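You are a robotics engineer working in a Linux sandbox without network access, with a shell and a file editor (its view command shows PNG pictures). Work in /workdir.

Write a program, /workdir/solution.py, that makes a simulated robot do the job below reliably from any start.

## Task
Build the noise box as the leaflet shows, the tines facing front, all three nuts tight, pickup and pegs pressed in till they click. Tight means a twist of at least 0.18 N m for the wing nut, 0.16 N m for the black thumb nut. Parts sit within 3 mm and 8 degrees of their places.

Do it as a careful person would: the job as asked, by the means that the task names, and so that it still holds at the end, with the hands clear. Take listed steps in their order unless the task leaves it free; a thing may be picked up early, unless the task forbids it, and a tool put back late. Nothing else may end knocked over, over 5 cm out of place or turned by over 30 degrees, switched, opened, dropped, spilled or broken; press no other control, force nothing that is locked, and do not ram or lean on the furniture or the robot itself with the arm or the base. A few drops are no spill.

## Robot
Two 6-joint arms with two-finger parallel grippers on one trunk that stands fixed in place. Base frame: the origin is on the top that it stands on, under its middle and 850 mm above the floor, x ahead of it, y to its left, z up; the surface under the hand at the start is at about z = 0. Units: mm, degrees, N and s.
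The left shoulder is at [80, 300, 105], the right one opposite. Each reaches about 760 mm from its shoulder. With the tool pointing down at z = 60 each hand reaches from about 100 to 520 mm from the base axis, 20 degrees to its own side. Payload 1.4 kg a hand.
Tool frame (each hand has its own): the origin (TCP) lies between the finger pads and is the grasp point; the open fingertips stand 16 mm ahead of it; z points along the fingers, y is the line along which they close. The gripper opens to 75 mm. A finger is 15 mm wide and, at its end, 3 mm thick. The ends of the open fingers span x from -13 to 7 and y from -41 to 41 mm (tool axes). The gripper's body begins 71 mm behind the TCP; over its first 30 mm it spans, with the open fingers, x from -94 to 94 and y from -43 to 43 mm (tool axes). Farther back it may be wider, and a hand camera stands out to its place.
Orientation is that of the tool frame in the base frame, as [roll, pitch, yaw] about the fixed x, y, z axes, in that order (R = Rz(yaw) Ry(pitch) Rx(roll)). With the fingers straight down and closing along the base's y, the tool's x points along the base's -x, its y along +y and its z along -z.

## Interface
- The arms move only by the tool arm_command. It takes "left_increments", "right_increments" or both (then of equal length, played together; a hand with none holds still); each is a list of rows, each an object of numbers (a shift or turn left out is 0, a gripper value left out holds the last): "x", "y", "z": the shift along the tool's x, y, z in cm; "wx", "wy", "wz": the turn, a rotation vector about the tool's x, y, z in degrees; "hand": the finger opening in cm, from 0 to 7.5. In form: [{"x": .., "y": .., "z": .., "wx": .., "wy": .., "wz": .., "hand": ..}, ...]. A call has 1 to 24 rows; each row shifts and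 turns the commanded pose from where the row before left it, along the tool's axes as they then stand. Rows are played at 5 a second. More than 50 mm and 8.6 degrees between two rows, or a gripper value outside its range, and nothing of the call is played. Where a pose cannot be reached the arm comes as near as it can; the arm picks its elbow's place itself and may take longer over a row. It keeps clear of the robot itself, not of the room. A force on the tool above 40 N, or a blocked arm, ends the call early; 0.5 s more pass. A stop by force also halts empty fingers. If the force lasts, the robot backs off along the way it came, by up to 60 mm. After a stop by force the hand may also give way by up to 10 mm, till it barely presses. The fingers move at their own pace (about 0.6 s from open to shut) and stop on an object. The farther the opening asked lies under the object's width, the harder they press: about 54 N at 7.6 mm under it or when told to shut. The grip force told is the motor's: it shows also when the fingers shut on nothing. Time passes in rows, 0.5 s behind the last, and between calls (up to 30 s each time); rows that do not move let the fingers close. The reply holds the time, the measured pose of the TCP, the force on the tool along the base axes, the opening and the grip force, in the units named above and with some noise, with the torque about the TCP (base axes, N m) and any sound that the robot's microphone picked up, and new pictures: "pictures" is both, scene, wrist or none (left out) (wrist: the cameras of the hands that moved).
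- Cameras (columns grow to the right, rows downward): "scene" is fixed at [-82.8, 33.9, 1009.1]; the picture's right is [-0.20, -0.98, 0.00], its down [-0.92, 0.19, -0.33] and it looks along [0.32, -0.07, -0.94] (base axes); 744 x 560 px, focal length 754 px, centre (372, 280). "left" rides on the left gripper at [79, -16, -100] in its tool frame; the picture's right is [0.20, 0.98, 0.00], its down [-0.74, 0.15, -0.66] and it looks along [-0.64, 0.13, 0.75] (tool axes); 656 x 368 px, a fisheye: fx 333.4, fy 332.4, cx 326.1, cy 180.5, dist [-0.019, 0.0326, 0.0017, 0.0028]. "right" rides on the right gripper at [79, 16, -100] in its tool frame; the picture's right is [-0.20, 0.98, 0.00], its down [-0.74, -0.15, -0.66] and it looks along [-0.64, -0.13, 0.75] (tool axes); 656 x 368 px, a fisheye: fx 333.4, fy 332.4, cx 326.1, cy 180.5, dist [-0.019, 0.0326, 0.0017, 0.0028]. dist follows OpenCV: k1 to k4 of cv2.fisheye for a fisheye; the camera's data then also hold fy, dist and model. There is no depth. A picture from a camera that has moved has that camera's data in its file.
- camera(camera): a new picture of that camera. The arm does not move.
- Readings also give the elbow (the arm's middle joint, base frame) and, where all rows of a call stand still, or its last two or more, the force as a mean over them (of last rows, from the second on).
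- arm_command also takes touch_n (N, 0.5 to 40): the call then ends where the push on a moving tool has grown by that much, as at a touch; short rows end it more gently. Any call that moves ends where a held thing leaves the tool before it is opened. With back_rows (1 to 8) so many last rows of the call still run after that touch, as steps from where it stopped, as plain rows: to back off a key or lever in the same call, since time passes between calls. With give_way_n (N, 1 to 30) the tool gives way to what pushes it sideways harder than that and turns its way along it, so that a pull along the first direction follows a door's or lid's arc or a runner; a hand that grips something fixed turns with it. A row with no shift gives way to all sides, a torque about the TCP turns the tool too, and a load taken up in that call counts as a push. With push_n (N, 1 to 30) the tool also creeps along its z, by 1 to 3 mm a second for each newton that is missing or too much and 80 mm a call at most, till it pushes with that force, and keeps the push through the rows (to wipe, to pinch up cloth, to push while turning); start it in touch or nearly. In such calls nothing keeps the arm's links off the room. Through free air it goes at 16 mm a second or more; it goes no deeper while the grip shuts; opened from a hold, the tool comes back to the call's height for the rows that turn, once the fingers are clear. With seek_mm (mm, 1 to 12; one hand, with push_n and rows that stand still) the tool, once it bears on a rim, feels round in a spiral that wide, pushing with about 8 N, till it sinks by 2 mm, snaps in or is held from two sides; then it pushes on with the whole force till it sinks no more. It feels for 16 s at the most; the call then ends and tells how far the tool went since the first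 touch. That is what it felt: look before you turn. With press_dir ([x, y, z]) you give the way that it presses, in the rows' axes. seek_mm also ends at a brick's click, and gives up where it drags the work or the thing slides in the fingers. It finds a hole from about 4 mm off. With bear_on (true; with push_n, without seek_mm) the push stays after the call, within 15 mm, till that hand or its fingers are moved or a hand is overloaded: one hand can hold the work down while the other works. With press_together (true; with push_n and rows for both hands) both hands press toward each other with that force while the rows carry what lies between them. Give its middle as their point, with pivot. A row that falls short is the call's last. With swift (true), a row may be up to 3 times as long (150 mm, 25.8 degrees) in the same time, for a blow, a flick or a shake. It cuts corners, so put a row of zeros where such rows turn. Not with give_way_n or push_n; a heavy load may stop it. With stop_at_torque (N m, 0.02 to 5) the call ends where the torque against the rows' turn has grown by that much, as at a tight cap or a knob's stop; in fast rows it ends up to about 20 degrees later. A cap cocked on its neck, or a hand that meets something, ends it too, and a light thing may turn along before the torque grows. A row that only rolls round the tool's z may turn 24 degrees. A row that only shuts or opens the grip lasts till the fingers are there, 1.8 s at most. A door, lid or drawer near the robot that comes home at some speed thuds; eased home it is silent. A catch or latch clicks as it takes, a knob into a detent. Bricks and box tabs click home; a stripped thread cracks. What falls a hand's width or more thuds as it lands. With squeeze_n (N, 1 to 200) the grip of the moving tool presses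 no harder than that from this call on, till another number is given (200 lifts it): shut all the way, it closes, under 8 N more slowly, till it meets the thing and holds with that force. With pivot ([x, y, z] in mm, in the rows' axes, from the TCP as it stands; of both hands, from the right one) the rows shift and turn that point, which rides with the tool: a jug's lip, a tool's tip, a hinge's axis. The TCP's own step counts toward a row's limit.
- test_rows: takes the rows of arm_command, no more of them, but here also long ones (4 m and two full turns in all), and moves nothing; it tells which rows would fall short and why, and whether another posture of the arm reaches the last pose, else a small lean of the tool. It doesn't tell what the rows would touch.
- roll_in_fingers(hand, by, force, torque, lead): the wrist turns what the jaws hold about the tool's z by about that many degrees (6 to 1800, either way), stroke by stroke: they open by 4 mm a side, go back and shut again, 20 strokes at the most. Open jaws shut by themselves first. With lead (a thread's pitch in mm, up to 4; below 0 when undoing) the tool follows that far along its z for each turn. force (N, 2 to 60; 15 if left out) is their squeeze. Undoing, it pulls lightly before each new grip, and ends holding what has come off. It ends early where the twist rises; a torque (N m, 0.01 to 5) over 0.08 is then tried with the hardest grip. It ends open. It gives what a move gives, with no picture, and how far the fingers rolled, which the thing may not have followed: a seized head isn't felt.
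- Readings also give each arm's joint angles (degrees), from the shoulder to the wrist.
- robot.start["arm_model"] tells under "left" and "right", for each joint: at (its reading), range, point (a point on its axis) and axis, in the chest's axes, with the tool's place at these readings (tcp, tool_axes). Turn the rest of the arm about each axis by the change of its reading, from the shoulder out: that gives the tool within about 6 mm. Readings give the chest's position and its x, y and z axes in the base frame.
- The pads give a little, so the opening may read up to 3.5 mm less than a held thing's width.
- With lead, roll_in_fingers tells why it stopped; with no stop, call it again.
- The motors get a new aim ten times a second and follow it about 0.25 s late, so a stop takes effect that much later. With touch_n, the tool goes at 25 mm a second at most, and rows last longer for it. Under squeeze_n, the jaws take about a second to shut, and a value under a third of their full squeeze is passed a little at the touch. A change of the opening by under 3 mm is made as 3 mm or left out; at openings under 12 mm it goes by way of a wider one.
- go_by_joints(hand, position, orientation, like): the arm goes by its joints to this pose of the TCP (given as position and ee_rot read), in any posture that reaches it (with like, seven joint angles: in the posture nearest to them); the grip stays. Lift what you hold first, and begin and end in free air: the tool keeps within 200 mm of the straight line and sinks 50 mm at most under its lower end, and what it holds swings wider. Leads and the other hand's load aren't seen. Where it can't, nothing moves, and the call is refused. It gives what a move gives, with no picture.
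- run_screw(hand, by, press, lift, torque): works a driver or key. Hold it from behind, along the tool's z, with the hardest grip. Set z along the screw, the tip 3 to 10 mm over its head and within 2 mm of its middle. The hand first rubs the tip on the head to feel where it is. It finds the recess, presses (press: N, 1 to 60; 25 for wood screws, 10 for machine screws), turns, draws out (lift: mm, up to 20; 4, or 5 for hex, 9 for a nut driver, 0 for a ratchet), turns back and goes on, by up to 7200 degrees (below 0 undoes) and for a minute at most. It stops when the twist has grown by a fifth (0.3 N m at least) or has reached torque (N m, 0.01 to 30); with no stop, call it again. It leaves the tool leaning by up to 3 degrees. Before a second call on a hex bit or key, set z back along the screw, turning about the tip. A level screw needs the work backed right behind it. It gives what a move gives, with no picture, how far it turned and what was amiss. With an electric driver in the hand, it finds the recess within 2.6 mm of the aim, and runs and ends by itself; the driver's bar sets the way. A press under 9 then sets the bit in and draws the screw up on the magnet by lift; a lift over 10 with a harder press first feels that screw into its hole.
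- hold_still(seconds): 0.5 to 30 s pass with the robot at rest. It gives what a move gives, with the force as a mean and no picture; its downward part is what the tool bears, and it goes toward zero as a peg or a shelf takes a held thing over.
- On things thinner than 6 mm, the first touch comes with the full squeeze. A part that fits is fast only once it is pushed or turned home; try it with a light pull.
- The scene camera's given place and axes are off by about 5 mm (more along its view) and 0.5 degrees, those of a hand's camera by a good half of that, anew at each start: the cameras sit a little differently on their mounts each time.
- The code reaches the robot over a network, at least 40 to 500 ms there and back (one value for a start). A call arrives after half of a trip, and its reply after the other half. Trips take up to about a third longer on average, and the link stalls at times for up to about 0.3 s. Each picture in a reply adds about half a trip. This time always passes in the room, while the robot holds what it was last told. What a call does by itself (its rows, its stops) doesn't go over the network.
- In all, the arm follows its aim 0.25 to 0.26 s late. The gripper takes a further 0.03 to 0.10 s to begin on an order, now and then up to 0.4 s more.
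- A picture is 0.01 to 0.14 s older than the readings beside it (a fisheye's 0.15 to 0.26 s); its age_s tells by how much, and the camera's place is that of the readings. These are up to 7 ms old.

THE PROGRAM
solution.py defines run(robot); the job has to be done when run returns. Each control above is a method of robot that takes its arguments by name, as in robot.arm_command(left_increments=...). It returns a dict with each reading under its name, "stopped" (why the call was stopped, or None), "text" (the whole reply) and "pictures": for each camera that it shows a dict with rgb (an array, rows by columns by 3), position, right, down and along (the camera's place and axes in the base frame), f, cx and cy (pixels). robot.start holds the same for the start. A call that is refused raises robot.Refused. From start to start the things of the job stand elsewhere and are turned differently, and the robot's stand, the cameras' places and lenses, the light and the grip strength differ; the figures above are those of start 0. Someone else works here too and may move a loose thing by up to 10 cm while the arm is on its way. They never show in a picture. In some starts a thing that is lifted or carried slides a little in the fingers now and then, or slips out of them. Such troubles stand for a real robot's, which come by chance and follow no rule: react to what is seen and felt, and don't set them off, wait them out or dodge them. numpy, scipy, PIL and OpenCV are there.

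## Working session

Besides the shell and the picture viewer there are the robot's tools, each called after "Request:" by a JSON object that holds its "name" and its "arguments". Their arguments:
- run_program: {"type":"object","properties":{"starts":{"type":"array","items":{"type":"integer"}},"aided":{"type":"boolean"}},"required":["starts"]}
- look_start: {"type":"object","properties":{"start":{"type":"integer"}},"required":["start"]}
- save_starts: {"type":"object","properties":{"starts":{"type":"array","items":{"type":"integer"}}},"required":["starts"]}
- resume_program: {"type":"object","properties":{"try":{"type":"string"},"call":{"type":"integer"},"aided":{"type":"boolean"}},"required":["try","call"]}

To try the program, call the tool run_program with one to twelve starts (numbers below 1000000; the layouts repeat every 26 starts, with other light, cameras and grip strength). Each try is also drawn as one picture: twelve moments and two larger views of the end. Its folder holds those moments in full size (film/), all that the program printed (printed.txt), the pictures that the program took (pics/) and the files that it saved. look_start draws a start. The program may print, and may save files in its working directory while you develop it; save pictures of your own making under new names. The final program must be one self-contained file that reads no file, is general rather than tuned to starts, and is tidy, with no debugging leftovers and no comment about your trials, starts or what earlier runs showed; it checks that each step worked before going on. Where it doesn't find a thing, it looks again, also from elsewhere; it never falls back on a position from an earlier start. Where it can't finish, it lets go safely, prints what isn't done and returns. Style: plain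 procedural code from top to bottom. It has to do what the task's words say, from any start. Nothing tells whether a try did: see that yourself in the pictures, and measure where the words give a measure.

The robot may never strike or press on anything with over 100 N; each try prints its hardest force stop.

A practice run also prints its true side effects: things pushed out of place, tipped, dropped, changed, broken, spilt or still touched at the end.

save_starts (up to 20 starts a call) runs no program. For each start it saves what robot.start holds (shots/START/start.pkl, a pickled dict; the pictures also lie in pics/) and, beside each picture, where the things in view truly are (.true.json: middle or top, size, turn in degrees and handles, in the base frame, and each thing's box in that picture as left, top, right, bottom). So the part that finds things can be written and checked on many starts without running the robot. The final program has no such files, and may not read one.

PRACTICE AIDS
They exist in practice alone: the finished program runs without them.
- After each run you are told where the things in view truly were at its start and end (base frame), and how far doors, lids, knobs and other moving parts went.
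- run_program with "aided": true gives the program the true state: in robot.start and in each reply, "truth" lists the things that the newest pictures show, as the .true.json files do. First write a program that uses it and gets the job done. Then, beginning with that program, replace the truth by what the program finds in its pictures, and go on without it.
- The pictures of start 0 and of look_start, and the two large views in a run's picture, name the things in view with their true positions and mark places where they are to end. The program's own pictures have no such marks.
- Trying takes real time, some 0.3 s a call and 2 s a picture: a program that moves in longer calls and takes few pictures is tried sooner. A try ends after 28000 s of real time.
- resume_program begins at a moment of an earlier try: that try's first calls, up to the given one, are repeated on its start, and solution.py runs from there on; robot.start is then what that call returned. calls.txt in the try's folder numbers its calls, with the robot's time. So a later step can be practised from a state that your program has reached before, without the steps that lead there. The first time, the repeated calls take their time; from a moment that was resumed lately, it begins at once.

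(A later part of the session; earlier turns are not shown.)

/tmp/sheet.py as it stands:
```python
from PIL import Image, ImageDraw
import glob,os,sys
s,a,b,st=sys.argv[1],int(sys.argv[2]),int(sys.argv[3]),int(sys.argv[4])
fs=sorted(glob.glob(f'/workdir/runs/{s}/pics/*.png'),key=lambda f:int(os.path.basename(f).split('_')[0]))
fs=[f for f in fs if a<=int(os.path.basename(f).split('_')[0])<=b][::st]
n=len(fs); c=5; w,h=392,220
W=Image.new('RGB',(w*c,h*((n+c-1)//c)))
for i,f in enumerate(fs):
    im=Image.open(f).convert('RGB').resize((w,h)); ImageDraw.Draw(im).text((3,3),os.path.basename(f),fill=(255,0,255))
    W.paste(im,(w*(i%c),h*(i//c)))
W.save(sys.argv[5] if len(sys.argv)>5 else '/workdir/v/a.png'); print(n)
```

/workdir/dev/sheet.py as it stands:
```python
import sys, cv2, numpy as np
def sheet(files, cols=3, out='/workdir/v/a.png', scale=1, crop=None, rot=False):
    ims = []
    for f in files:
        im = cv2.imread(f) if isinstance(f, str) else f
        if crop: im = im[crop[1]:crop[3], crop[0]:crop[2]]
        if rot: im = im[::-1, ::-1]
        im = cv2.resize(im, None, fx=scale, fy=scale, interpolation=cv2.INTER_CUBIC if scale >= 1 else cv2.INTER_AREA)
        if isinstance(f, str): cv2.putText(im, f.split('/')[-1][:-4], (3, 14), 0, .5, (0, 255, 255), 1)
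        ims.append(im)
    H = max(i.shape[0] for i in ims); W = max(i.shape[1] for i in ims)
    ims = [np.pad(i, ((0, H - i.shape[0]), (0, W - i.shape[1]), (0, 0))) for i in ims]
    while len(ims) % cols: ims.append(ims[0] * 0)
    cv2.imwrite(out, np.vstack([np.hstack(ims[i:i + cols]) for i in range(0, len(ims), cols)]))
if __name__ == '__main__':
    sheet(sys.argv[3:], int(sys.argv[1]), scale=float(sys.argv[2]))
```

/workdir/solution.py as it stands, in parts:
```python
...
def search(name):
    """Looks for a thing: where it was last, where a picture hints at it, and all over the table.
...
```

```bash
cd /workdir/runs; ls 049_start1048/pics | grep -c png; ls 049_start1048/pics | grep png | sort -n | awk -F'[_.]' '{if($2!=p){printf "%s:%s ",$1,$2; p=$2}}'; echo; python3 /tmp/sheet.py 049_start1048 860 1400 6 /workdir/v/a.png
```

```text
601
000:left 000:right 000:scene 012:left 030:right 083:left 119:right 892:left 930:right 951:left 1026:right 1031:left 1040:right 1045:left 1053:right 1058:left 1066:right 1071:left 1080:right 1085:left 1093:right 1098:left 1186:right 1191:left 1200:right 1205:left 1213:right 1218:left 1226:right 1231:left 1240:right 1245:left 1253:right 1258:left 1450:right 1454:left 1477:right 1481:left 1508:right 1512:left 1570:right 1574:left 1652:right 1656:left 1661:right 1665:left 1692:right 1696:left 1740:right 1745:left 1927:right 1975:left 2106:right 2110:left 2114:right 2119:left 2131:right 2135:left 2272:right 2276:left 2321:right 2326:left 2434:right 2438:left 2442:right 2446:left 2450:right 2454:left 
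20
```

View /workdir/runs/049_start1048/film.png

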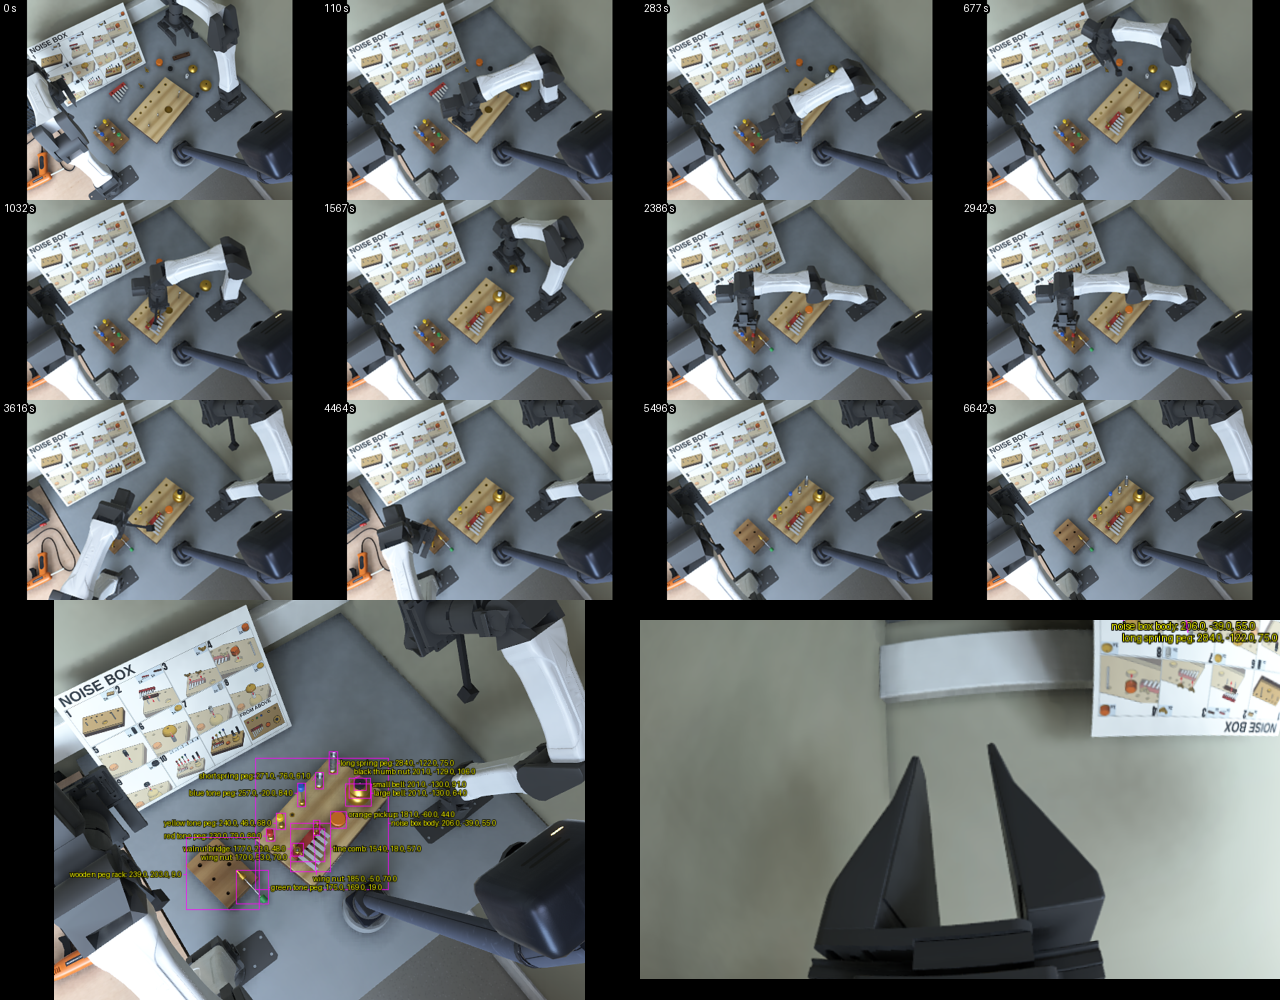

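```bash
cd /workdir/runs; python3 /tmp/sheet.py 049_start1048 885 1030 2 /workdir/v/a.png; sed -n 1,30p 049_start1048/calls.txt | tr '\n' ';'; echo; sed -n 825,900p 049_start1048/calls.txt | tr '\n' ';'
```

```text
16
1 1.5 s go_by_joints;2 4.0 s arm_command;3 8.1 s arm_command;4 9.1 s go_by_joints;5 11.8 s arm_command;6 15.5 s arm_command;7 19.8 s arm_command;8 21.4 s arm_command;9 21.6 s camera;10 23.3 s arm_command;11 23.6 s camera;12 23.9 s camera;13 27.5 s arm_command;14 27.8 s camera;15 34.6 s arm_command;16 34.9 s camera;17 39.9 s arm_command;18 40.2 s camera;19 46.6 s arm_command;20 50.5 s arm_command;21 52.1 s arm_command;22 52.3 s camera;23 54.0 s arm_command;24 54.3 s camera;25 54.7 s camera;26 58.6 s arm_command;27 58.8 s camera;28 66.0 s arm_command;29 66.3 s camera;30 72.4 s arm_command;
825 1984.6 s arm_command;826 1984.9 s camera;827 1987.5 s arm_command;828 1987.8 s camera;829 1990.0 s arm_command;830 1992.0 s arm_command;831 1992.2 s camera;832 1994.0 s arm_command;833 1994.3 s camera;834 1997.2 s arm_command;835 1997.4 s camera;836 2001.7 s arm_command;837 2002.6 s go_by_joints;838 2003.5 s go_by_joints;839 2005.1 s arm_command;840 2007.9 s arm_command;841 2011.1 s arm_command;842 2012.1 s go_by_joints;843 2013.0 s go_by_joints;844 2017.5 s arm_command;845 2019.2 s arm_command;846 2019.5 s camera;847 2021.9 s go_by_joints;848 2026.8 s arm_command;849 2027.0 s camera;850 2029.5 s go_by_joints;851 2033.6 s arm_command;852 2033.8 s camera;853 2039.8 s go_by_joints;854 2044.6 s arm_command;855 2044.8 s camera;856 2071.3 s arm_command;857 2072.3 s go_by_joints;858 2073.6 s arm_command;859 2077.4 s arm_command;860 2080.6 s arm_command;861 2080.8 s camera;862 2083.9 s arm_command;863 2084.1 s camera;864 2087.0 s arm_command;865 2089.8 s arm_command;866 2092.5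 s arm_command;867 2095.1 s arm_command;868 2097.8 s arm_command;869 2098.1 s camera;870 2100.2 s arm_command;871 2102.1 s arm_command;872 2102.4 s camera;873 2104.1 s arm_command;874 2105.0 s go_by_joints;875 2106.0 s go_by_joints;876 2107.5 s arm_command;877 2110.1 s arm_command;878 2113.7 s arm_command;879 2117.0 s arm_command;880 2118.0 s go_by_joints;881 2122.4 s arm_command;882 2122.6 s camera;883 2125.1 s go_by_joints;884 2130.0 s arm_command;885 2130.2 s camera;886 2132.6 s go_by_joints;887 2137.8 s arm_command;888 2138.1 s camera;889 2145.6 s go_by_joints;890 2151.6 s arm_command;891 2151.9 s camera;892 2173.9 s go_by_joints;893 2175.6 s arm_command;894 2176.6 s go_by_joints;895 2178.1 s arm_command;896 2180.9 s arm_command;897 2185.4 s arm_command;898 2186.4 s go_by_joints;899 2187.3 s go_by_joints;900 2191.8 s arm_command;
```

View /workdir/v/a.png

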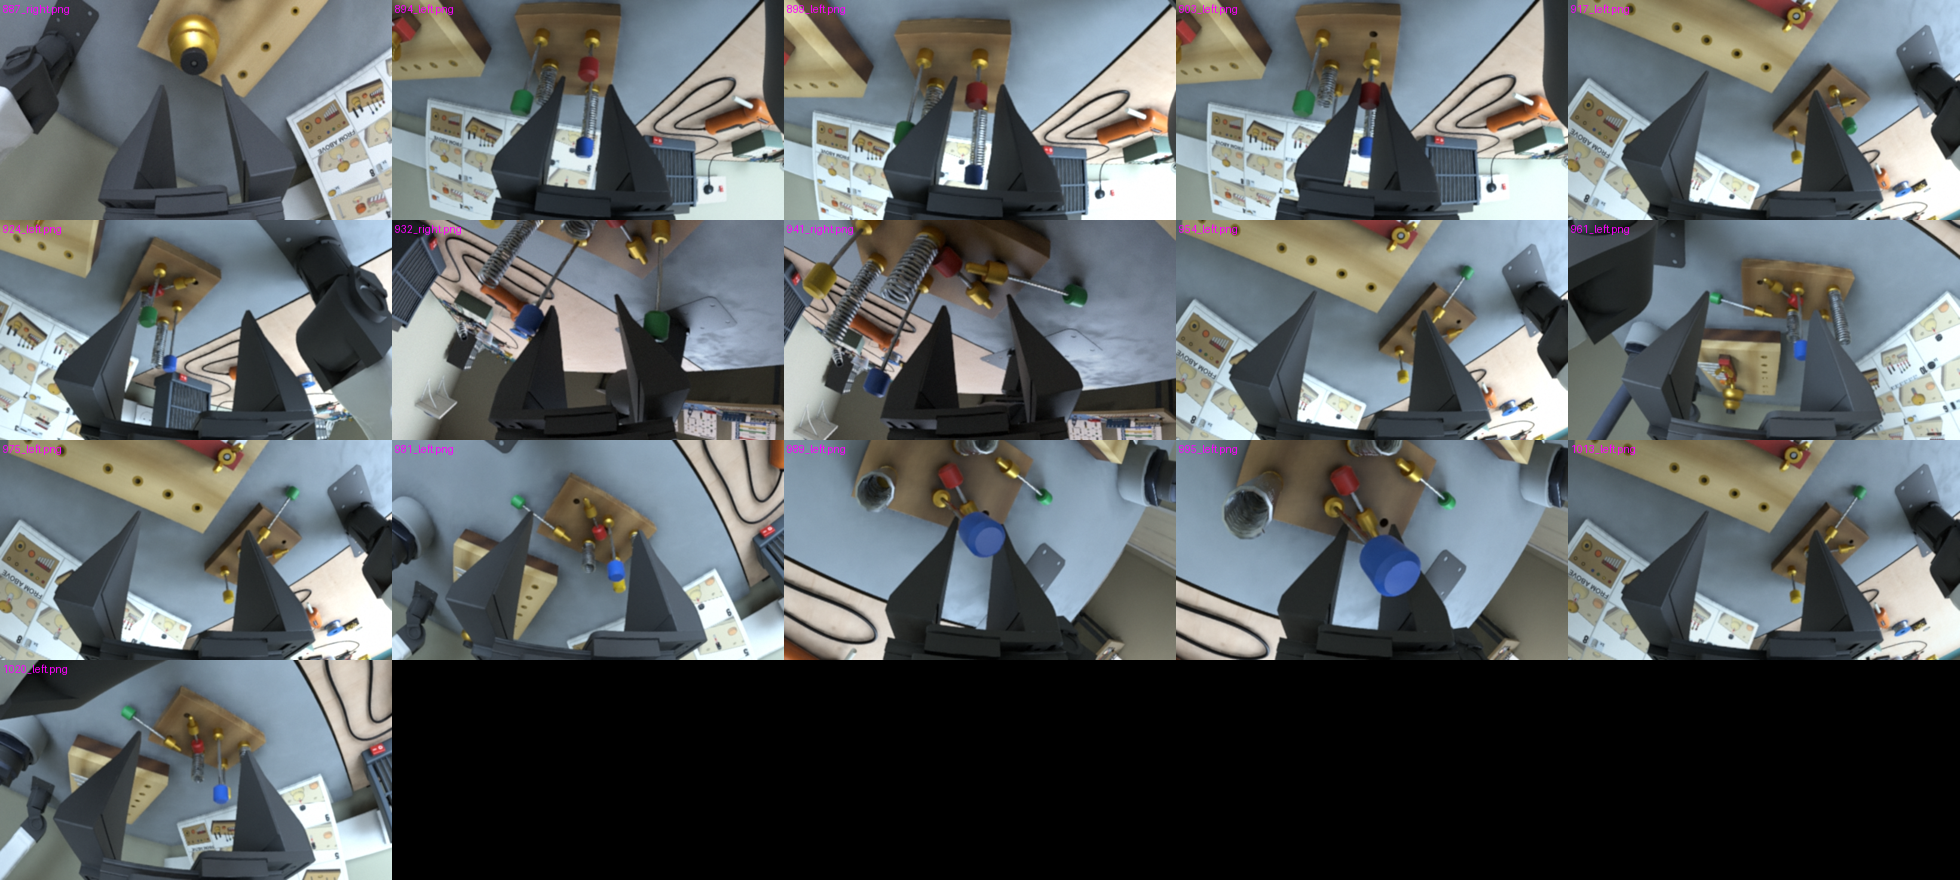

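```bash
cd /workdir/src; cat f_motion.py k_run.py
```

```text
# ---------------------------------------------------------------- moving

# The joints stick. A joint rests quietly when its aim lies REST from it; it trails its aim by DRAG while it moves
# (the shoulder by more, with its load); and a pulse of one row moves it by PULSE_GAIN times what the pulse has
# beyond its THRESHOLD. SOFTNESS is its give in degrees for a N m, and SCATTER the error of a small move.
REST = np.array([0, -0.08, -0.22, 0, 0, 0])
DRAG = np.array([0.55, 0.7, 1.1, 1.4, 1.15, 1.05])
THRESHOLD = np.array([0.24, 0.3, 0.7, 0.7, 0.52, 0.45])
PULSE_GAIN = np.array([0.33, 0.55, 0.48, 0.41, 0.34, 0.4])
STEP_GAIN = np.array([0.75, 0.87, 0.79, 0.56, 0.66, 0.57])
SOFTNESS = np.degrees(1 / np.array([80, 80, 80, 10, 10, 10])) + np.r_[0, ARM_MEAN[6:10], 0]
SCATTER = np.array([0.12, 0.18, 0.25, 0.14, 0.08, 0.12])


def resume(hand):
    """Sets the arm's aim to where the arm is, when it is not known after a call that ended early."""
    q, robot = np.clip(arms[hand]['q'] + REST, JOINT_LOW + 1, JOINT_HIGH - 1), session['robot']
    T = link_poses(hand, q)[-1]
    try:
        note(robot.go_by_joints(hand=hand, position=T[:3, 3].tolist(),
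                                orientation=Rotation.from_matrix(T[:3, :3]).as_euler('xyz', degrees=True).tolist()))
        arms[hand]['aim'] = q
    except robot.Refused:
        arms[hand]['aim'] = arms[hand]['q']


def play(hand, aims, opening=None, **options):
    """Sends the arm's aim through a list of joint angles, one row each. False if that was cut short."""
    rows, last = [], arms[hand]['aim']
    for aim in np.clip(aims, JOINT_LOW + 0.5, JOINT_HIGH - 0.5):
        step = untwist(inverse(link_poses(hand, last)[-1]) @ link_poses(hand, aim)[-1])
        parts = int(max(length(step[:3]) / 45, length(step[3:]) / 8)) + 1
        poses = [link_poses(hand, q)[-1] for q in np.linspace(last, aim, parts + 1)]
        for A, B in zip(poses, poses[1:]):
            step = untwist(inverse(A) @ B) / (10, 10, 10, 1, 1, 1)
            rows.append(dict(zip(('x', 'y', 'z', 'wx', 'wy', 'wz'), step.tolist())))
        last = aim
    if opening is not None:
        rows[0]['hand'] = float(np.clip(opening, 0, 75)) / 10
    for part in np.array_split(rows, np.ceil(len(rows) / 24)):
        reply = note(session['robot'].arm_command(**{hand + '_increments': list(part)}, **options))
        if reply['stopped'] or 'out of reach' in reply['text']:
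            resume(hand)
            return False
    arms[hand]['aim'] = last
    return True


def follow(hand, corners, speed=150, **options):
    """Moves through a list of joint angles at an even pace (mm/s), leading each joint by its drag."""
    if not corners or any(q is None for q in corners):
        return False
    path = np.array([arms[hand]['q'], *corners])
    tips = np.array([link_poses(hand, q)[-1][:3, 3] for q in path])
    moves = np.diff(path, axis=0)
    spans = np.maximum(length(np.diff(tips, axis=0)), 4.5 * np.abs(moves).max(1)) + 1e-6
    marks = np.r_[0, np.cumsum(spans)]
    count = int(marks[-1] / (speed * 0.2)) + 3
    progress = np.cumsum(np.minimum(np.minimum(np.arange(count) + 1, np.arange(count, 0, -1)), 3))
    stops = progress / progress[-1] * marks[-1]
    aims = np.stack([np.interp(stops, marks, column) for column in path.T], 1) + REST
    ahead = np.stack([np.interp(stops, marks, column) - np.interp(stops - 25, marks, column) for column in path.T], 1)
    drag = DRAG + (0, 0.09 * abs(gravity_torques(hand, path[-1])[1]), 0, 0, 0, 0)
    led = aims + drag * np.clip(ahead / 0.5, -1, 1)
    return play(hand, [*led, led[-1], led[-1], aims[-1], aims[-1]], **options)


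def glide(hand, T, speed=60):
    """Moves the tool straight to pose T."""
    A = true_tool(hand)
    step = gap(A, T)
    parts = int(max(length(step[:3]) / 15, length(step[3:]) / 10)) + 1
    poses = [pose(twist(step * k / parts)[:3, :3] @ A[:3, :3], A[:3, 3] + step[:3] * k / parts)
             for k in range(1, parts + 1)]
    return follow(hand, [joints_for(hand, X) for X in poses], speed)


def nudge(hand, wish):
    """Moves the joints by small amounts, with pulses, and learns from it how hard each one sticks."""
    arm = arms[hand]
    start, sign = arm['q'], np.sign(wish)
    wish = wish + np.where(sign == 0, 0, arm['slack'] + sign * BACKLASH)
    side = (sign > 0).astype(int), np.arange(6)
    threshold = THRESHOLD + arm['stick'][side]
    threshold[1] += 0.12 * abs(gravity_torques(hand, start)[1])
    pulse = sign * (threshold + (1 - STEP_GAIN) * np.minimum(np.abs(wish), 1.5)) / PULSE_GAIN
    aims, links = [start + REST], link_poses(hand, start)
    sinking = -jacobian(hand, links, links[6, :3, 3])[2] * wish
    for group in sorted(((1, 1, 0, 0, 1, 0), (0, 0, 1, 0, 0, 0), (0, 0, 0, 1, 0, 1)), key=sinking.dot):
        if (sign * group).any():
            aims += [aims[-1] + (wish + pulse) * group, aims[-1] + wish * group]
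    play(hand, aims + aims[-1:])
    short = sign * (wish - (arm['q'] - start))
    arm['stick'][side] = np.clip(arm['stick'][side] + 0.5 * np.clip(short, -0.3, 0.3), -0.35, 0.6)


def miss(hand, T, point):
    """How far a point of the tool, and the tool's turn, are from where they would be at pose T."""
    return gap(true_tool(hand) @ shift(*point), T @ shift(*point))


def size_of(error):
    return max(length(error[:2]), abs(error[2]), np.abs(error[3:]).max() / 1.5)


def settle(hand, T, tolerance, point=(0, 0, 0), tries=10):
    """Nudges the tool to pose T, till a point of it is within the tolerance (shifts and turns, base axes)."""
    for count in range(tries):
        error = miss(hand, T, point) / tolerance
        if size_of(error) < 1 + 0.06 * count:
            return True
        links = link_poses(hand, arms[hand]['q'])
        J = jacobian(hand, links, place(links[6], point)) / np.array(tolerance)[:, None]
        best, wish = np.inf, None
        for chosen in itertools.product((0, 1), repeat=6):
            K = J * chosen
            step = np.linalg.solve(K.T @ K + 0.01 * np.eye(6), K.T @ error)
            cost = np.sum((error - K @ step) ** 2) + np.sum((K * SCATTER) ** 2) * (0.6 if count else 0.2)
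            if any(chosen) and cost < best:
                best, wish = cost, step
        if np.abs(wish).max() > 2.5:
            follow(hand, [arms[hand]['q'] + wish], 40)
        else:
            nudge(hand, wish)
    return False


def shoulder_step(hand, q, depth):
    """The change of the joints that lowers the tool by that much, with the shoulder alone."""
    links = link_poses(hand, q)
    return np.array([0, -depth / jacobian(hand, links, links[6, :3, 3])[2, 1], 0, 0, 0, 0])


def dip(hand, depth):
    """Lowers the tool slowly on a sure track: all joints but the shoulder stay stuck."""
    start, step = arms[hand]['q'] + REST, shoulder_step(hand, arms[hand]['q'], depth)
    lead = np.sign(step) * (0.4 + 0.16 * abs(gravity_torques(hand, start)[1]))
    return play(hand, [start + lead + step * share for share in (*np.linspace(0, 1, int(abs(depth) / 2) + 2), 1, 1)])


def bear_down(hand, T, point, force):
    """Pushes straight down with a point of the tool, and eases off.

    Each joint is led by its give, so that the tool stays at pose T."""
    q = joints_for(hand, T)
    if q is None:
        return False
    links = link_poses(hand, q)
    torques = -np.degrees(jacobian(hand, links, place(links[6], point))[2]) * force / 1000
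    shares = (0, 0.2, 0.4, 0.55, 0.7, 0.8, 0.9, 1, 1, 1, 1, 0.8, 0.6, 0.4, 0.2, 0, 0)
    return play(hand, [q + REST + share * torques * SOFTNESS for share in shares])


def set_fingers(hand, opening):
    if abs(opening - arms[hand]['opening']) > 1:
        play(hand, [arms[hand]['aim']] * 3, opening)
    return arms[hand]['opening']


# ---------------------------------------------------------------- the job

ATTEMPTS = 8
TROUBLES = (RuntimeError, ValueError, LookupError)


def check_seat(name):
    """Looks whether a part that is in no hand is on its seat, and if so, how far down."""
    mounted.setdefault(name, shift(*SEATS[name]))
    eyes = []
    for _ in range(2):
        picture = look_toward(seat_pose(name)[:3, 3], eyes)
        if picture and picture['box seen'] and see_mounted(picture, name, 8, 90 if 'wing' in name else 0):
            if not ('nut' in name or name in clicked or (name not in PRESSED and is_down(name))):
                things[name] = landmark('box') @ mounted.pop(name)
            return
    if name not in clicked:
        lost.setdefault(name, landmark('box') @ mounted.pop(name))


def mount(name):
    """Puts a part in its place, from whatever state an earlier attempt has left."""
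    hand = next((hand for hand in SIDE if arms[hand]['load']), None)
    if hand is None and name not in things:
        check_seat(name)
    if name not in mounted:
        if hand is None or not is_threaded(hand):
            hand = hand or fetch(name)
            lift(hand)
            look_at_load(hand)
            thread_on(hand)
        (start_nut if 'nut' in name else set_down)(hand)
    need(name in mounted, f'the {name} is not on its seat')
    if 'nut' in name:
        screw_down(hand or 'right', name)


def recover(name, count):
    """Brings the hands into the open after a failed step; a part that is still held is let go at every other count."""
    if 'trying' in session:
        session['tried'].append(session.pop('trying'))
    if name in fallen and name in things:
        lost[name] = things.pop(name)
    for hand, arm in arms.items():
        resume(hand)
        if arm['load'] and not holds(hand):
            lost[arm['load']['name']] = true_tool(hand) @ arm['load']['pose']
            arm['load'] = None
        if arm['load'] and count % 2 == 0 and is_threaded(hand):
            let_go(hand, arm['opening'] + 12)
        if arm['load'] and (count % (4 if name in SOCKETS else 2) == 0 or not arm['load']['fits']):
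            set_aside(hand)
        if not arm['load'] and np.abs(arm['q'] - PARKED).max() > 5:
            set_fingers(hand, max(arm['opening'], GRIPS[name][1] + 12 if name in GRIPS else 75))
            back_off(hand)
            travel(hand, PARKED)


def attempt(name):
    """Does a step, with several attempts; tells whether it is done."""
    session['tried'] = []
    for count in range(ATTEMPTS):
        session['blind'] = name in fallen and count in (3, 6)
        try:
            if count:
                recover(name, count)
            survey() if name == 'survey' else mount(name)
            return True
        except (*TROUBLES, session['robot'].Refused) as trouble:
            print(f'{name}: {trouble}')
    withdraw(name)
    return False


def withdraw(name):
    """Puts down what is still held and brings both hands to rest."""
    for count in range(4):
        try:
            for hand in SIDE:
                if arms[hand]['load'] and count > 1:
                    leave_below(hand)
            return recover(name, 0)
        except (*TROUBLES, session['robot'].Refused) as trouble:
            print(f'{name}: {trouble}')


def run(robot):
    """Fits the parts in the leaflet's order. A peg that fails holds up nothing, and is tried again at the end."""
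    begin(robot)
    steps = ['survey', *SEATS]
    for name in [*steps, *SOCKETS]:
        if name in steps and attempt(name):
            steps.remove(name)
        elif name in steps and name not in SOCKETS:
            break
    withdraw('end')
    print('Not done: ' + ', '.join(steps) if steps else 'The noise box is built.')
```

```bash
cd /workdir/src; grep -n "fallen" *.py | cut -c1-170; python3 - <<'E'
import re
s=open('/workdir/solution.py').read()
for f in ('fetch','search','find_lost','recover_lost','lift','pick_up','take'):
    m=re.search(r'^def %s\(.*?(?=^def |\Z)'%f,s,re.S|re.M)
    if m: print(m.group(0))
E
ls /workdir/dev/exp*.py; grep -l -i "drop" /workdir/dev/exp*.py
```

```text
c_parts.py:110:# Where a fallen part can be taken (x and z in its own frame), and how wide it is there.
c_parts.py:120:# Along which of its own axes the fingers close on a fallen part that is not round.
c_parts.py:161:fallen = set()               # the parts that may have fallen over
g_planning.py:286:def grip_on_fallen(waist, heading, tilt):
g_planning.py:296:    """The plan for a fallen part. It is taken aslant, so that the hand can turn it upright.
g_planning.py:307:            tool = grip_on_fallen(waist, heading, tilt)
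g_planning.py:385:        grip = inverse(level) @ grip_on_fallen(place(level, (0, 0, WAISTS[name][0][1])), heading, tilt)
h_finding.py:102:    turns = [np.eye(3)] * (name not in SOCKETS) + FALLS.get(name, []) * (name in fallen)
h_finding.py:213:    return [name for name in ('stand', *SEATS) if name not in (*mounted, *(racked - fallen), *held)
j_steps.py:102:    A part that has fallen over or shows badly is found once two views agree on it."""
j_steps.py:104:        fallen.add(name)
j_steps.py:324:    """Takes a part so that it can be fitted, and gives the hand. A fallen part may have to be set right first."""
k_run.py:42:    if name in fallen and name in things:
k_run.py:63:        session['blind'] = name in fallen and count in (3, 6)
def fetch(name):
    """Takes a part so that it can be fitted, and gives the hand. A fallen part may have to be set right first."""
    for _ in range(6):
        plan = hover_over(name)
        (rake if plan['kind'] == 'rake' else take)(name, plan)
        if plan['kind'] == 'fit':
            return plan['hand']
        if plan['kind'] != 'rake':
            set_aside(plan['hand'])
    need(False, f'the {name} does not come upright')


# ---------------------------------------------------------------- fitting a part


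def search(name):
    """Looks for a thing: where it was last, where a picture hints at it, and all over the table.

    A part that has fallen over or shows badly is found once two views agree on it."""
    if name in (*things, *lost) and name in SEATS:
        fallen.add(name)
    name = 'stand' if name in racked else name
    if name in things:
        lost[name] = things.pop(name)
    last = [tuple(lost[name][:2, 3]) + (10,)] if name in lost else []
    eyes, hints, sightings, best = {}, [], [], (np.inf, None)
    for enough in (2.1, 1.6, 1.2):
        targets = [*last, *last, None, *LOOKOUTS]
        while targets and -best[0] < enough:
            target = targets.pop(0)
            picture = glance(target, eyes.setdefault(target, []))
            if name in things:
                return
            T, worth = best_sighting(picture, name) if picture else (None, 0)
            if worth > (0.6 if target else 0):
                sighting = camera_pose(picture)[:3, 3], T, worth
                if all(length(T[:3, 3] - hint) > 30 for hint in hints):
                    hints.append(T[:3, 3])
                    eyes[tuple(T[:3, 3])] = [sighting[0]]
                    targets[:0] = [tuple(T[:3, 3])] * (3 if worth > 1 else 1)
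                if target and name in SEATS:
                    pairs = [(-worth - other[2], agreed(name, other, sighting)) for other in sightings]
                    best = cheapest([best, *(pair for pair in pairs if pair[1] is not None)])
                    sightings.append(sighting)
        if -best[0] >= enough:
            session['blind'] |= enough < 2
            return note_part(name, best[1])
    need(False, f'the {name} is not found')



def lift(hand):
    """Raises the held part clear of the ground, or of its bolt, unless it is so already."""
    load = arms[hand]['load']
    name, T = load['name'], true_tool(hand) @ load['pose']
    height = entry_height(name) + 11 - off_seat(hand)[1] if on_axis(name, T) else load['origin'][2, 3] + 24 - T[2, 3]
    if height > 6 and not glide(hand, shift(0, 0, height) @ true_tool(hand)):
        need(holds(hand), f'the {name} has slipped out')
        need(follow(hand, [raised(hand, true_tool(hand), height)], 60), f'the {name} cannot be lifted')



def take(name, plan):
    """Shuts the fingers on a part."""
    hand, grip, blind = plan['hand'], plan['grip'], plan['kind'] == 'blind'

    def look():
        picture = snap(hand)
        see_box(picture)
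        return blind or look_at_part(picture, name)
    above = shift(0, 0, head_room(name, grip))
    need(follow(hand, [joints_for(hand, above @ things[name] @ grip)], 80), f'the way to the {name} is blocked')
    need(look(), f'the {name} is no longer in its place')
    settle(hand, above @ things[name] @ grip, ROUGH, TIPS[:3, 3], 4)
    need(glide(hand, shift(0, 0, 2) @ things[name] @ grip), f'the way to the {name} is blocked')
    for _ in range(3):
        look()
        if size_of(miss(hand, things[name] @ grip, TIPS[:3, 3]) / GRASP) < 1.3:
            break
        settle(hand, things[name] @ grip, GRASP, TIPS[:3, 3], 6)
    need(size_of(miss(hand, things[name] @ grip, TIPS[:3, 3]) / GRASP) < 3, f'the fingers do not get round the {name}')
    excess = set_fingers(hand, 0) + 1.2 - plan['width']
    need(abs(excess) < 3 or blind and holds(hand) and excess < 8, f'the fingers missed the {name}')
    session['blind'] = False
    picture = snap(hand)
    see_box(picture)
    origin = things.pop(name)
    offset = untwist(inverse(true_tool(hand) @ TIPS) @ origin @ grip @ TIPS) * (1, 0, 1, 0, 1, 0)
    arms[hand]['load'] = {'name': name, 'pose': TIPS @ twist(offset) @ inverse(grip @ TIPS), 'turn': 0, 'share': 0,
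                          'origin': origin, 'fits': plan['kind'] == 'fit', 'spots': ()}
    racked.discard(name)
    lost.pop(name, None)
    if see_load(picture, (0.7, 0.3, 0.3, 0.5, 1, 0.5)) and not lies(origin):
        note_pattern(picture)



/workdir/dev/exp1.py
/workdir/dev/exp10.py
/workdir/dev/exp11.py
/workdir/dev/exp12.py
/workdir/dev/exp13.py
/workdir/dev/exp14.py
/workdir/dev/exp15.py
/workdir/dev/exp16.py
/workdir/dev/exp17.py
/workdir/dev/exp18.py
/workdir/dev/exp2.py
/workdir/dev/exp3.py
/workdir/dev/exp4.py
/workdir/dev/exp5.py
/workdir/dev/exp6.py
/workdir/dev/exp7.py
/workdir/dev/exp8.py
/workdir/dev/exp9.py
/workdir/dev/exp13.py
/workdir/dev/exp14.py
/workdir/dev/exp15.py
```

```bash
cd /workdir/dev; for f in exp18.py exp17.py exp16.py; do echo "== $f"; cat $f | head -70; done; grep -n "^SOCKETS\|^SEATS\|^PRESSED" -A6 /workdir/src/*.py | cut -c1-190 | head -40
```

```text
== exp18.py
"""short runs: far scene camera, survey retry, last resort"""
from dbg import *
def run(robot):
    R = hook(robot); p = robot.start['pictures']['scene']['position']; far = p[1] > 2000
    if not far:
        f0, first = lib.find_box, [1]
        def wrong(picture):
            if first and picture['camera'] == 'scene':
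                first.pop(); lib.set_landmark('box', pose(rz(-40), (330, 90, 43)), (9, 9, 0.01, 0.01, 0.01, 1.5)); return True
            return f0(picture)
        lib.find_box = wrong
    lib.begin(R)
    print('survey', lib.attempt('survey'), R.n, fmt(things['leaflet'][:2, 3]), round(yaw_of(things['leaflet'])), round(session['leaflet'], 2))
    if far:
        print('bridge', lib.attempt('bridge'), 'comb', lib.attempt('comb'))
    else:
        hand = lib.fetch('bridge'); lib.lift(hand); lib.travel(hand, lib.raised(hand, true_tool(hand), 80))
        lib.set_aside = lambda hand: lib.need(False, 'forced')
        lib.withdraw('bridge'); print('load', arms[hand]['load'], 'parked', np.abs(arms[hand]['q'] - PARKED).max() < 5)
== exp17.py
"""resumes with the short spring wedged in its socket"""
from dbg import *
def run(robot):
    R = hook(robot); restore(R, '043_start1031', 852); session['leaflet'] = 1
    f = open('/workdir/runs/043_start1031/fits.pkl', 'rb'); P = None
    while True:
        F = pickle.load(f)
        if F['n'] > 875: break
        if F['name'] == 'short spring' and F['n'] == 875 and P is None: P = F['seat'] @ F['pose']
    name = 'short spring'; origin = things.pop(name); racked.discard(name)
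    lib.note(R.hold_still(seconds=0.5)); lib.resume('left')
    arms['left']['load'] = dict(name=name, pose=P, turn=285, share=0.7, origin=origin, fits=True, spots=())
    lib.box_may_slide(2)
    for _ in range(2):
        p = lib.snap('left'); lib.see_box(p); lib.see_load(p, (0.7, 0.3, 0.5, 0.5, 1, 0.5))
    L = arms['left']['load']; X = lib.load_in_box('left'); W = pose(rz(yaw_of(X)), X[:3, 3] + (0, 0, 4.5))
    L['pose'] = L['pose'] @ inverse(X) @ W
    lib.see_load = lambda *a: True
    log('start', fmt(lib.off_seat('left')), lib.is_threaded('left'))
    t0, p0, first = lib.travel, lib.probe, {'t': 1, 'p': 1}
    lib.travel = lambda *a: True if first.pop('t', 0) else t0(*a)
    lib.probe = lambda *a: None if first.pop('p', 0) else p0(*a)
    lib.plan_turn = lambda hand: 270
    d0 = lib.draw_back
    def db(*a):
        r = d0(*a); log('DRAW', r); return r
    lib.draw_back = db
    pr = lib.press
    lib.press = lambda h, f, *a: None if f == 9 and first.setdefault('n', 0) == 0 and not first.update(n=1) else pr(h, f, *a)
    try: lib.thread_on('left'); lib.set_down('left'); print('ok', R.n)
    except Exception: traceback.print_exc(file=sys.stdout)
== exp16.py
"""resumes at a fallen part"""
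from dbg import *
def resumed(run, n, name, attempts=4):
    def go(robot):
        R = hook(robot); restore(R, run, n); lib.ATTEMPTS = attempts; lib.screw_down = lambda hand, name: lib.back_off(hand)
        for a in arms.values(): a['load'] = None
        try: ok = lib.attempt(name)
        except Exception: traceback.print_exc(file=sys.stdout); return
        print('==', name, ok, R.n)
    return go
/workdir/src/c_parts.py:6:SOCKETS = {'red peg': -108, 'yellow peg': -74, 'green peg': -40, 'blue peg': -6, 'short spring': 52, 'long spring': 100}
/workdir/src/c_parts.py-7-SOCKET_ROW = 54
/workdir/src/c_parts.py-8-PEG_LENGTHS = {'red peg': 58, 'yellow peg': 74, 'green peg': 90, 'blue peg': 106, 'short spring': 60, 'long spring': 88}
/workdir/src/c_parts.py-9-STAND_HOLES = {'red peg': (-22, -44), 'green peg': (22, -44), 'blue peg': (-22, 0), 'short spring': (22, 0),
/workdir/src/c_parts.py-10-               'long spring': (-22, 44), 'yellow peg': (22, 44)}
/workdir/src/c_parts.py-11-TIPS = shift(1, 0, 16)
/workdir/src/c_parts.py-12-WING = ((7, 0.5), (15.6, 8.3), (15.9, 14), (13.1, 16.6), (9.3, 15.5), (5.7, 8.5))
--
/workdir/src/c_parts.py:127:SEATS = {
/workdir/src/c_parts.py-128-    'bridge': (-68, -12, 0), 'comb': (-68, -12, 10),
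/workdir/src/c_parts.py-129-    'left wing nut': (*STUDS[0], 19), 'right wing nut': (*STUDS[1], 19),
/workdir/src/c_parts.py-130-    'pickup': (*RECESS, -10),
/workdir/src/c_parts.py-131-    'black sleeve': (*POST, 0), 'large bell': (*POST, 9), 'white sleeve': (*POST, 33), 'small bell': (*POST, 38),
/workdir/src/c_parts.py-132-    'thumb nut': (*POST, 58),
/workdir/src/c_parts.py-133-    **{name: (x, SOCKET_ROW, -12) for name, x in SOCKETS.items()},
--
/workdir/src/c_parts.py:137:PRESSED = ('pickup', *SOCKETS)
/workdir/src/c_parts.py-138-
/workdir/src/c_parts.py-139-# Where the fingertips hold each part, in its own frame, and how wide it is there.
/workdir/src/c_parts.py-140-GRIPS = {
/workdir/src/c_parts.py-141-    'bridge': ((0, 0, 3), 20), 'comb': ((-7, -19, 2.5), 56), 'left wing nut': ((0, 0, 2), 13.4),
/workdir/src/c_parts.py-142-    'right wing nut': ((0, 0, 2), 13.4), 'pickup': ((0, 0, 13.5), 33.6), 'black sleeve': ((0, 0, 14), 14),
/workdir/src/c_parts.py-143-    'large bell': ((0, 0, 3), 56), 'white sleeve': ((0, 0, 8), 14), 'small bell': ((0, 0, 3), 44),
```

```bash
cd /workdir/dev; cat exp13.py exp14.py exp15.py | head -120; python3 - <<'E'
import re
s=open('/workdir/solution.py').read()
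for f in ('hover_over','lies','set_aside','need'):
    m=re.search(r'^def %s\(.*?(?=^def |\Z)'%f,s,re.S|re.M)
    if m: print(m.group(0))
E
grep -n "racked" /workdir/src/*.py | cut -c1-160
```

```text
"""drops parts and takes pictures of them"""
from dbg import *
import os, re
def throw(hand, name, rng):
    T0 = true_tool(hand)
    if name in SLIM:
        d = lib.seat_pose(name)[:3, 3] - T0[:3, 3]; d[2] = 0; d = rz(rng.uniform(-50, 50)) @ d / length(d)
        up = rng.uniform(4, 11) + 3 * (name in SOCKETS); step = rng.uniform(6, 13)
        path = [joints_for(hand, shift(*(d * step * k + (0, 0, up * k))) @ T0) for k in range(1, 7)]
        path = [q + REST for q in path if q is not None] or [arms[hand]['aim']]
    else:
        best = None
        for a in (110, -110, 95, -95, 80, -80, 65, -65, 50, -50):
            for spin in (0, 45, -45, 90, -90):
                q = joints_for(hand, shift(0, 0, 55) @ pose(rz(spin) @ T0[:3, :3] @ ry(a), T0[:3, 3]))
                if q is not None and best is None and lib.clearance(hand, q, lib.carried_balls(hand), lib.obstacles(hand)) > 10 and place(true_tool(hand, q), lib.hand_balls(hand, 30)[:, :3])[:, 2].min() > 35 and lib.route(hand, q): best = q
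        if best is not None: lib.travel(hand, best)
        path = [arms[hand]['aim']] * 3
    rows, last = [], arms[hand]['aim']
    for q in path:
        s = untwist(inverse(link_poses(hand, last)[-1]) @ link_poses(hand, q)[-1]) / (10, 10, 10, 1, 1, 1); last = q
        rows.append(dict(zip(('x', 'y', 'z', 'wx', 'wy', 'wz'), s.tolist())))
    rows[min(2, len(rows) - 1)]['hand'] = min(GRIPS[name][1] + 25, 75) / 10
    lib.note(session['robot'].arm_command(**{hand + '_increments': rows + [{}] * 3})); lib.resume(hand)
    lost[name], arms[hand]['load'] = true_tool(hand) @ arms[hand]['load']['pose'], None
    lib.back_off(hand); lib.park(hand)
def run(robot):
    start = int(re.findall(r'\d+', os.getcwd())[-1]); rng = np.random.default_rng(start)
    R = hook(robot); begin(R); lib.survey()
    flat = ['large bell', 'small bell', 'pickup', 'bridge', 'thumb nut', 'comb']
    pegs = list(SOCKETS)
    names = [('left wing nut', 'right wing nut')[start % 2], flat[start % 6], ('black sleeve', 'white sleeve')[start // 2 % 2], pegs[start % 6], pegs[(start + 3) % 6]]
    for name in names:
        try:
            hand = lib.take(name); lib.lift(hand); lib.look_at_load(hand); throw(hand, name, rng)
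            save('dropped ' + name)
            for choice in range(2):
                target = lost[name][:3, 3] * (1, 1, 0)
                picture = lib.look_toward(target, choice)
                if picture:
                    lib.see_box(picture); R.mark('view', name=name, C=camera_pose(picture), seat=camera_seat(picture['camera']), layout=layout(), opening=arms[picture['camera']]['opening'])
            for h in SIDE: lib.park(h)
        except RuntimeError as e: print(name, e); lib.recover(name, False)
    for t in truth_now(R):
        if t.get('tilt'): print(t['name'], t['centre'], t['tilt'], end='; ')
"""recovers the dropped parts"""
from dbg import *
def rescue(R, names):
    for name in names:
        t0, n0 = session['reply']['time_s'], R.n
        try:
            if name in SOCKETS or name == 'black sleeve': ok = lib.attempt(name)
            else:
                m0 = lib.mount
                def mount_(name):
                    hand = lib.fetch(name); lib.lift(hand); lib.look_at_load(hand); lib.set_aside(hand); things[name] = lost.pop(name); lib.park(hand)
                lib.mount = mount_
                try: ok = lib.attempt(name)
                finally: lib.mount = m0
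            if not ok: lib.withdraw(name)
        except Exception: traceback.print_exc(file=sys.stdout); return
        print('==', name, ok, f'calls {n0}-{R.n}', round(session['reply']['time_s'] - t0), 's'); save('after ' + name)
def resumed(run, n, names=None, attempts=3):
    def go(robot):
        R = hook(robot); restore(R, run, n); lib.ATTEMPTS = attempts
        rescue(R, names or list(lost))
    return go
"""the job without screwing, with parts let fall on their way"""
from dbg import *
import os, re
def make(chance=0.6, only=None, seed=0, last=None, names=SEATS):
  def run(robot):
    start = int(re.findall(r'\d+', os.getcwd())[-1]); rng = np.random.default_rng(start + seed)
    R = hook(robot); lib.ATTEMPTS = 5; S = {'armed': False, 'want': None}
    lib.screw_down = lambda hand, name: lib.back_off(hand)
    p0 = lib.play
    def play_(hand, aims, opening=None, **o):
        load = arms[hand]['load']
        if not (S['armed'] and load and len(aims) > 6): return p0(hand, aims, opening, **o)
        S.update(armed=False, want=None)
        k = int(rng.uniform(0.15, 0.75) * (len(aims) - 4)); rows, last = [], arms[hand]['aim']
        if k > 14: p0(hand, aims[:k - 8]); aims = aims[k - 8:]; k = 8; last = arms[hand]['aim']
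        for i, q in enumerate(aims[:k + 3]):
            s = untwist(inverse(link_poses(hand, last)[-1]) @ link_poses(hand, q)[-1]) / (10, 10, 10, 1, 1, 1); last = q
            f = min(1, 4.9 / (length(s[:3]) + 1e-9), 8.5 / (length(s[3:]) + 1e-9))
            rows.append(dict(zip(('x', 'y', 'z', 'wx', 'wy', 'wz'), (s * f).tolist())))
        rows[k]['hand'] = min(arms[hand]['opening'] + 7, 75) / 10
        lib.note(R.arm_command(**{hand + '_increments': rows})); lib.resume(hand); S['fell'] = hand
        log('SLIP', load['name'], fmt(true_tool(hand)[:3, 3]))
        return False
    lib.play = play_
    h0 = lib.holds
    lib.holds = lambda hand: h0(hand) and S.get('fell') != hand
    l0, t0, r0 = lib.lift, lib.thread_on, lib.recover
    def lift_(hand):
        S['armed'] = S['want'] == 'lift'; l0(hand)
    def thread_(hand):
        S['armed'] = bool(S['want']); t0(hand)
    def recover_(name, count):
        r0(name, count)
        if S.pop('fell', None):
            S['truth'] = [(t['centre'], t.get('tilt')) for t in truth_now(R) if TN.get(t['name'], t['name']) in name]
            log('FELL', S['truth']); save('fell ' + name)
    lib.lift, lib.thread_on, lib.recover = lift_, thread_, recover_
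    begin(R); lib.attempt('survey'); out = []
    import io, contextlib
    for name in names:
        drop = rng.random() < chance and (only is None or name in only); S.update(want=('lift' if rng.random() < 0.2 else 'way') if drop else None, truth=None)
        save('before ' + name); n0 = R.n; buf = io.StringIO()
        try:
            with contextlib.redirect_stdout(buf): ok = lib.attempt(name)
        except Exception: traceback.print_exc(file=sys.stdout); break
        said = [l.split(': ', 1)[1].replace('the ' + name, '') for l in buf.getvalue().strip().split('\n') if ': ' in l and '!!' not in l]
        if drop or said: print(name, 'OK' if ok else 'FAILED', f'{n0}+{R.n - n0}', re.sub(r'\.\d+| ', '', str(S['truth'])) if drop else 'nodrop', '|'.join(said[1 if drop else 0:]))
        if not ok and name in ('bridge', 'comb') or name == last: break
  return run
def hover_over(name):
    """Brings the best hand over a part, following it if it has been moved; gives the plan for its grip."""
    for _ in range(6):
        plan = name in things and plan_grip(name)
        if not plan:
            search(name)
            plan = plan_grip(name)
        need(plan, f'there is no room to take the {name}')
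        hand, expected = plan['hand'], things[name]
        make_room(hand)
        session['trying'] = hand, expected @ plan['grip']
        set_fingers(hand, plan['opening'])
        height = max(head_room(name, plan['grip']) + 22, 55)
        need(travel(hand, raised(hand, expected @ plan['grip'], height)), f'there is no way to the {name}')
        picture = snap(hand)
        see_box(picture)
        notice(picture)
        moved = gap(expected, things[name])
        if length(moved[:3]) < 12 and length(moved[3:]) < 12:
            if plan['kind'] in ('blind', 'rake'):
                return plan
            lean = (3 if name in SOCKETS else 2) if lies(expected) else 0.01
            set_landmark('part', things[name], (3, 3, 2 if on_axis(name, expected) else max(lean, 0.5), lean, lean,
                                                3 if name in PERIODS or lies(expected) else 0.01))
            if not look_at_part(picture, name):
                session['tried'].append(session.pop('trying'))
                search(name)
            elif not lies(expected) or size_of(gap(expected @ plan['grip'], things[name] @ plan['grip']) / ROUGH) < 1.5:
                return plan
    need(False, f'the {name} is not seen clearly')



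def lies(T):
    return T[2, 2] < 0.85



def set_aside(hand):
    """Sets the held part down in the open, or failing that where it was taken."""
    load = arms[hand]['load']
    name = load['name']
    lift(hand)
    see_load(snap(hand), (0.5, 0.1, 0.5, 0.2, 1, 0.2))
    places = plan_release(hand), load['origin'] @ inverse(load['pose'])
    T = next((T for T in places if T is not None and holds(hand) and travel(hand, raised(hand, T, 35))), None)
    need(T is not None, f'the {name} cannot be set down')
    see_box(snap(hand))
    glide(hand, shift(0, 0, 10) @ T)
    settle(hand, shift(0, 0, 8) @ T, (4, 4, 1.5, 2, 2, 4), TIPS[:3, 3], 5)
    dip(hand, 10)
    lost[name], arms[hand]['load'] = true_tool(hand) @ load['pose'], None
    set_fingers(hand, min(arms[hand]['opening'] + 15, 75))
    glide(hand, shift(0, 0, 3) @ true_tool(hand) @ shift(0, 0, -20))
    back_off(hand)



def need(done, complaint):
    if not done:
        raise RuntimeError(complaint)



/workdir/src/c_parts.py:159:racked = set(STAND_HOLES)    # the pegs that are in the stand
/workdir/src/g_planning.py:245:    movable, plan = name not in racked and not on_axis(name, things[name]), None
/workdir/src/g_planning.py:247:        spare = 15 if name in racked and 'peg' in name else 22
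/workdir/src/h_finding.py:192:        heads = {name: place(X, (*STAND_HOLES[name], PEG_LENGTHS[name] - 2)) for name in racked}
/workdir/src/h_finding.py:198:        things.update({name: things['stand'] @ shift(*STAND_HOLES[name], 6) for name in racked})
/workdir/src/h_finding.py:203:    (racked.add if name in SOCKETS and not lies(T) else racked.discard)(name)
/workdir/src/h_finding.py:213:    return [name for name in ('stand', *SEATS) if name not in (*mounted, *(racked - fallen), *held)
/workdir/src/j_steps.py:105:    name = 'stand' if name in racked else name
/workdir/src/j_steps.py:265:    racked.discard(name)
```

```bash
cd /workdir/runs; python3 /tmp/sheet.py 049_start1048 900 952 1 /workdir/v/a.png; for d in 048_start10* 049_start10*; do echo -n "$d $(date -r $d/pics/000_left.png +%H:%M) $(date -r $d/film.png +%H:%M); "; done
```

```text
11
048_start1033 00:00 00:00; 048_start1034 00:00 00:00; 048_start1035 00:00 00:00; 048_start1036 00:00 00:00; 048_start1037 00:00 00:00; 048_start1038 00:00 00:00; 048_start1039 00:00 00:00; 048_start1040 00:00 00:00; 048_start1041 00:00 00:00; 048_start1042 00:00 00:00; 048_start1043 00:00 00:00; 048_start1044 00:00 00:00; 049_start1045 00:00 00:00; 049_start1046 00:00 00:00; 049_start1047 00:00 00:00; 049_start1048 00:00 00:00; 049_start1049 00:00 00:00; 049_start1050 00:00 00:00; 049_start1051 00:00 00:00; 049_start1052 00:00 00:00; 049_start1053 00:00 00:00; 049_start1054 00:00 00:00; 049_start1055 00:00 00:00; 049_start1056 00:00 00:00; 
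```

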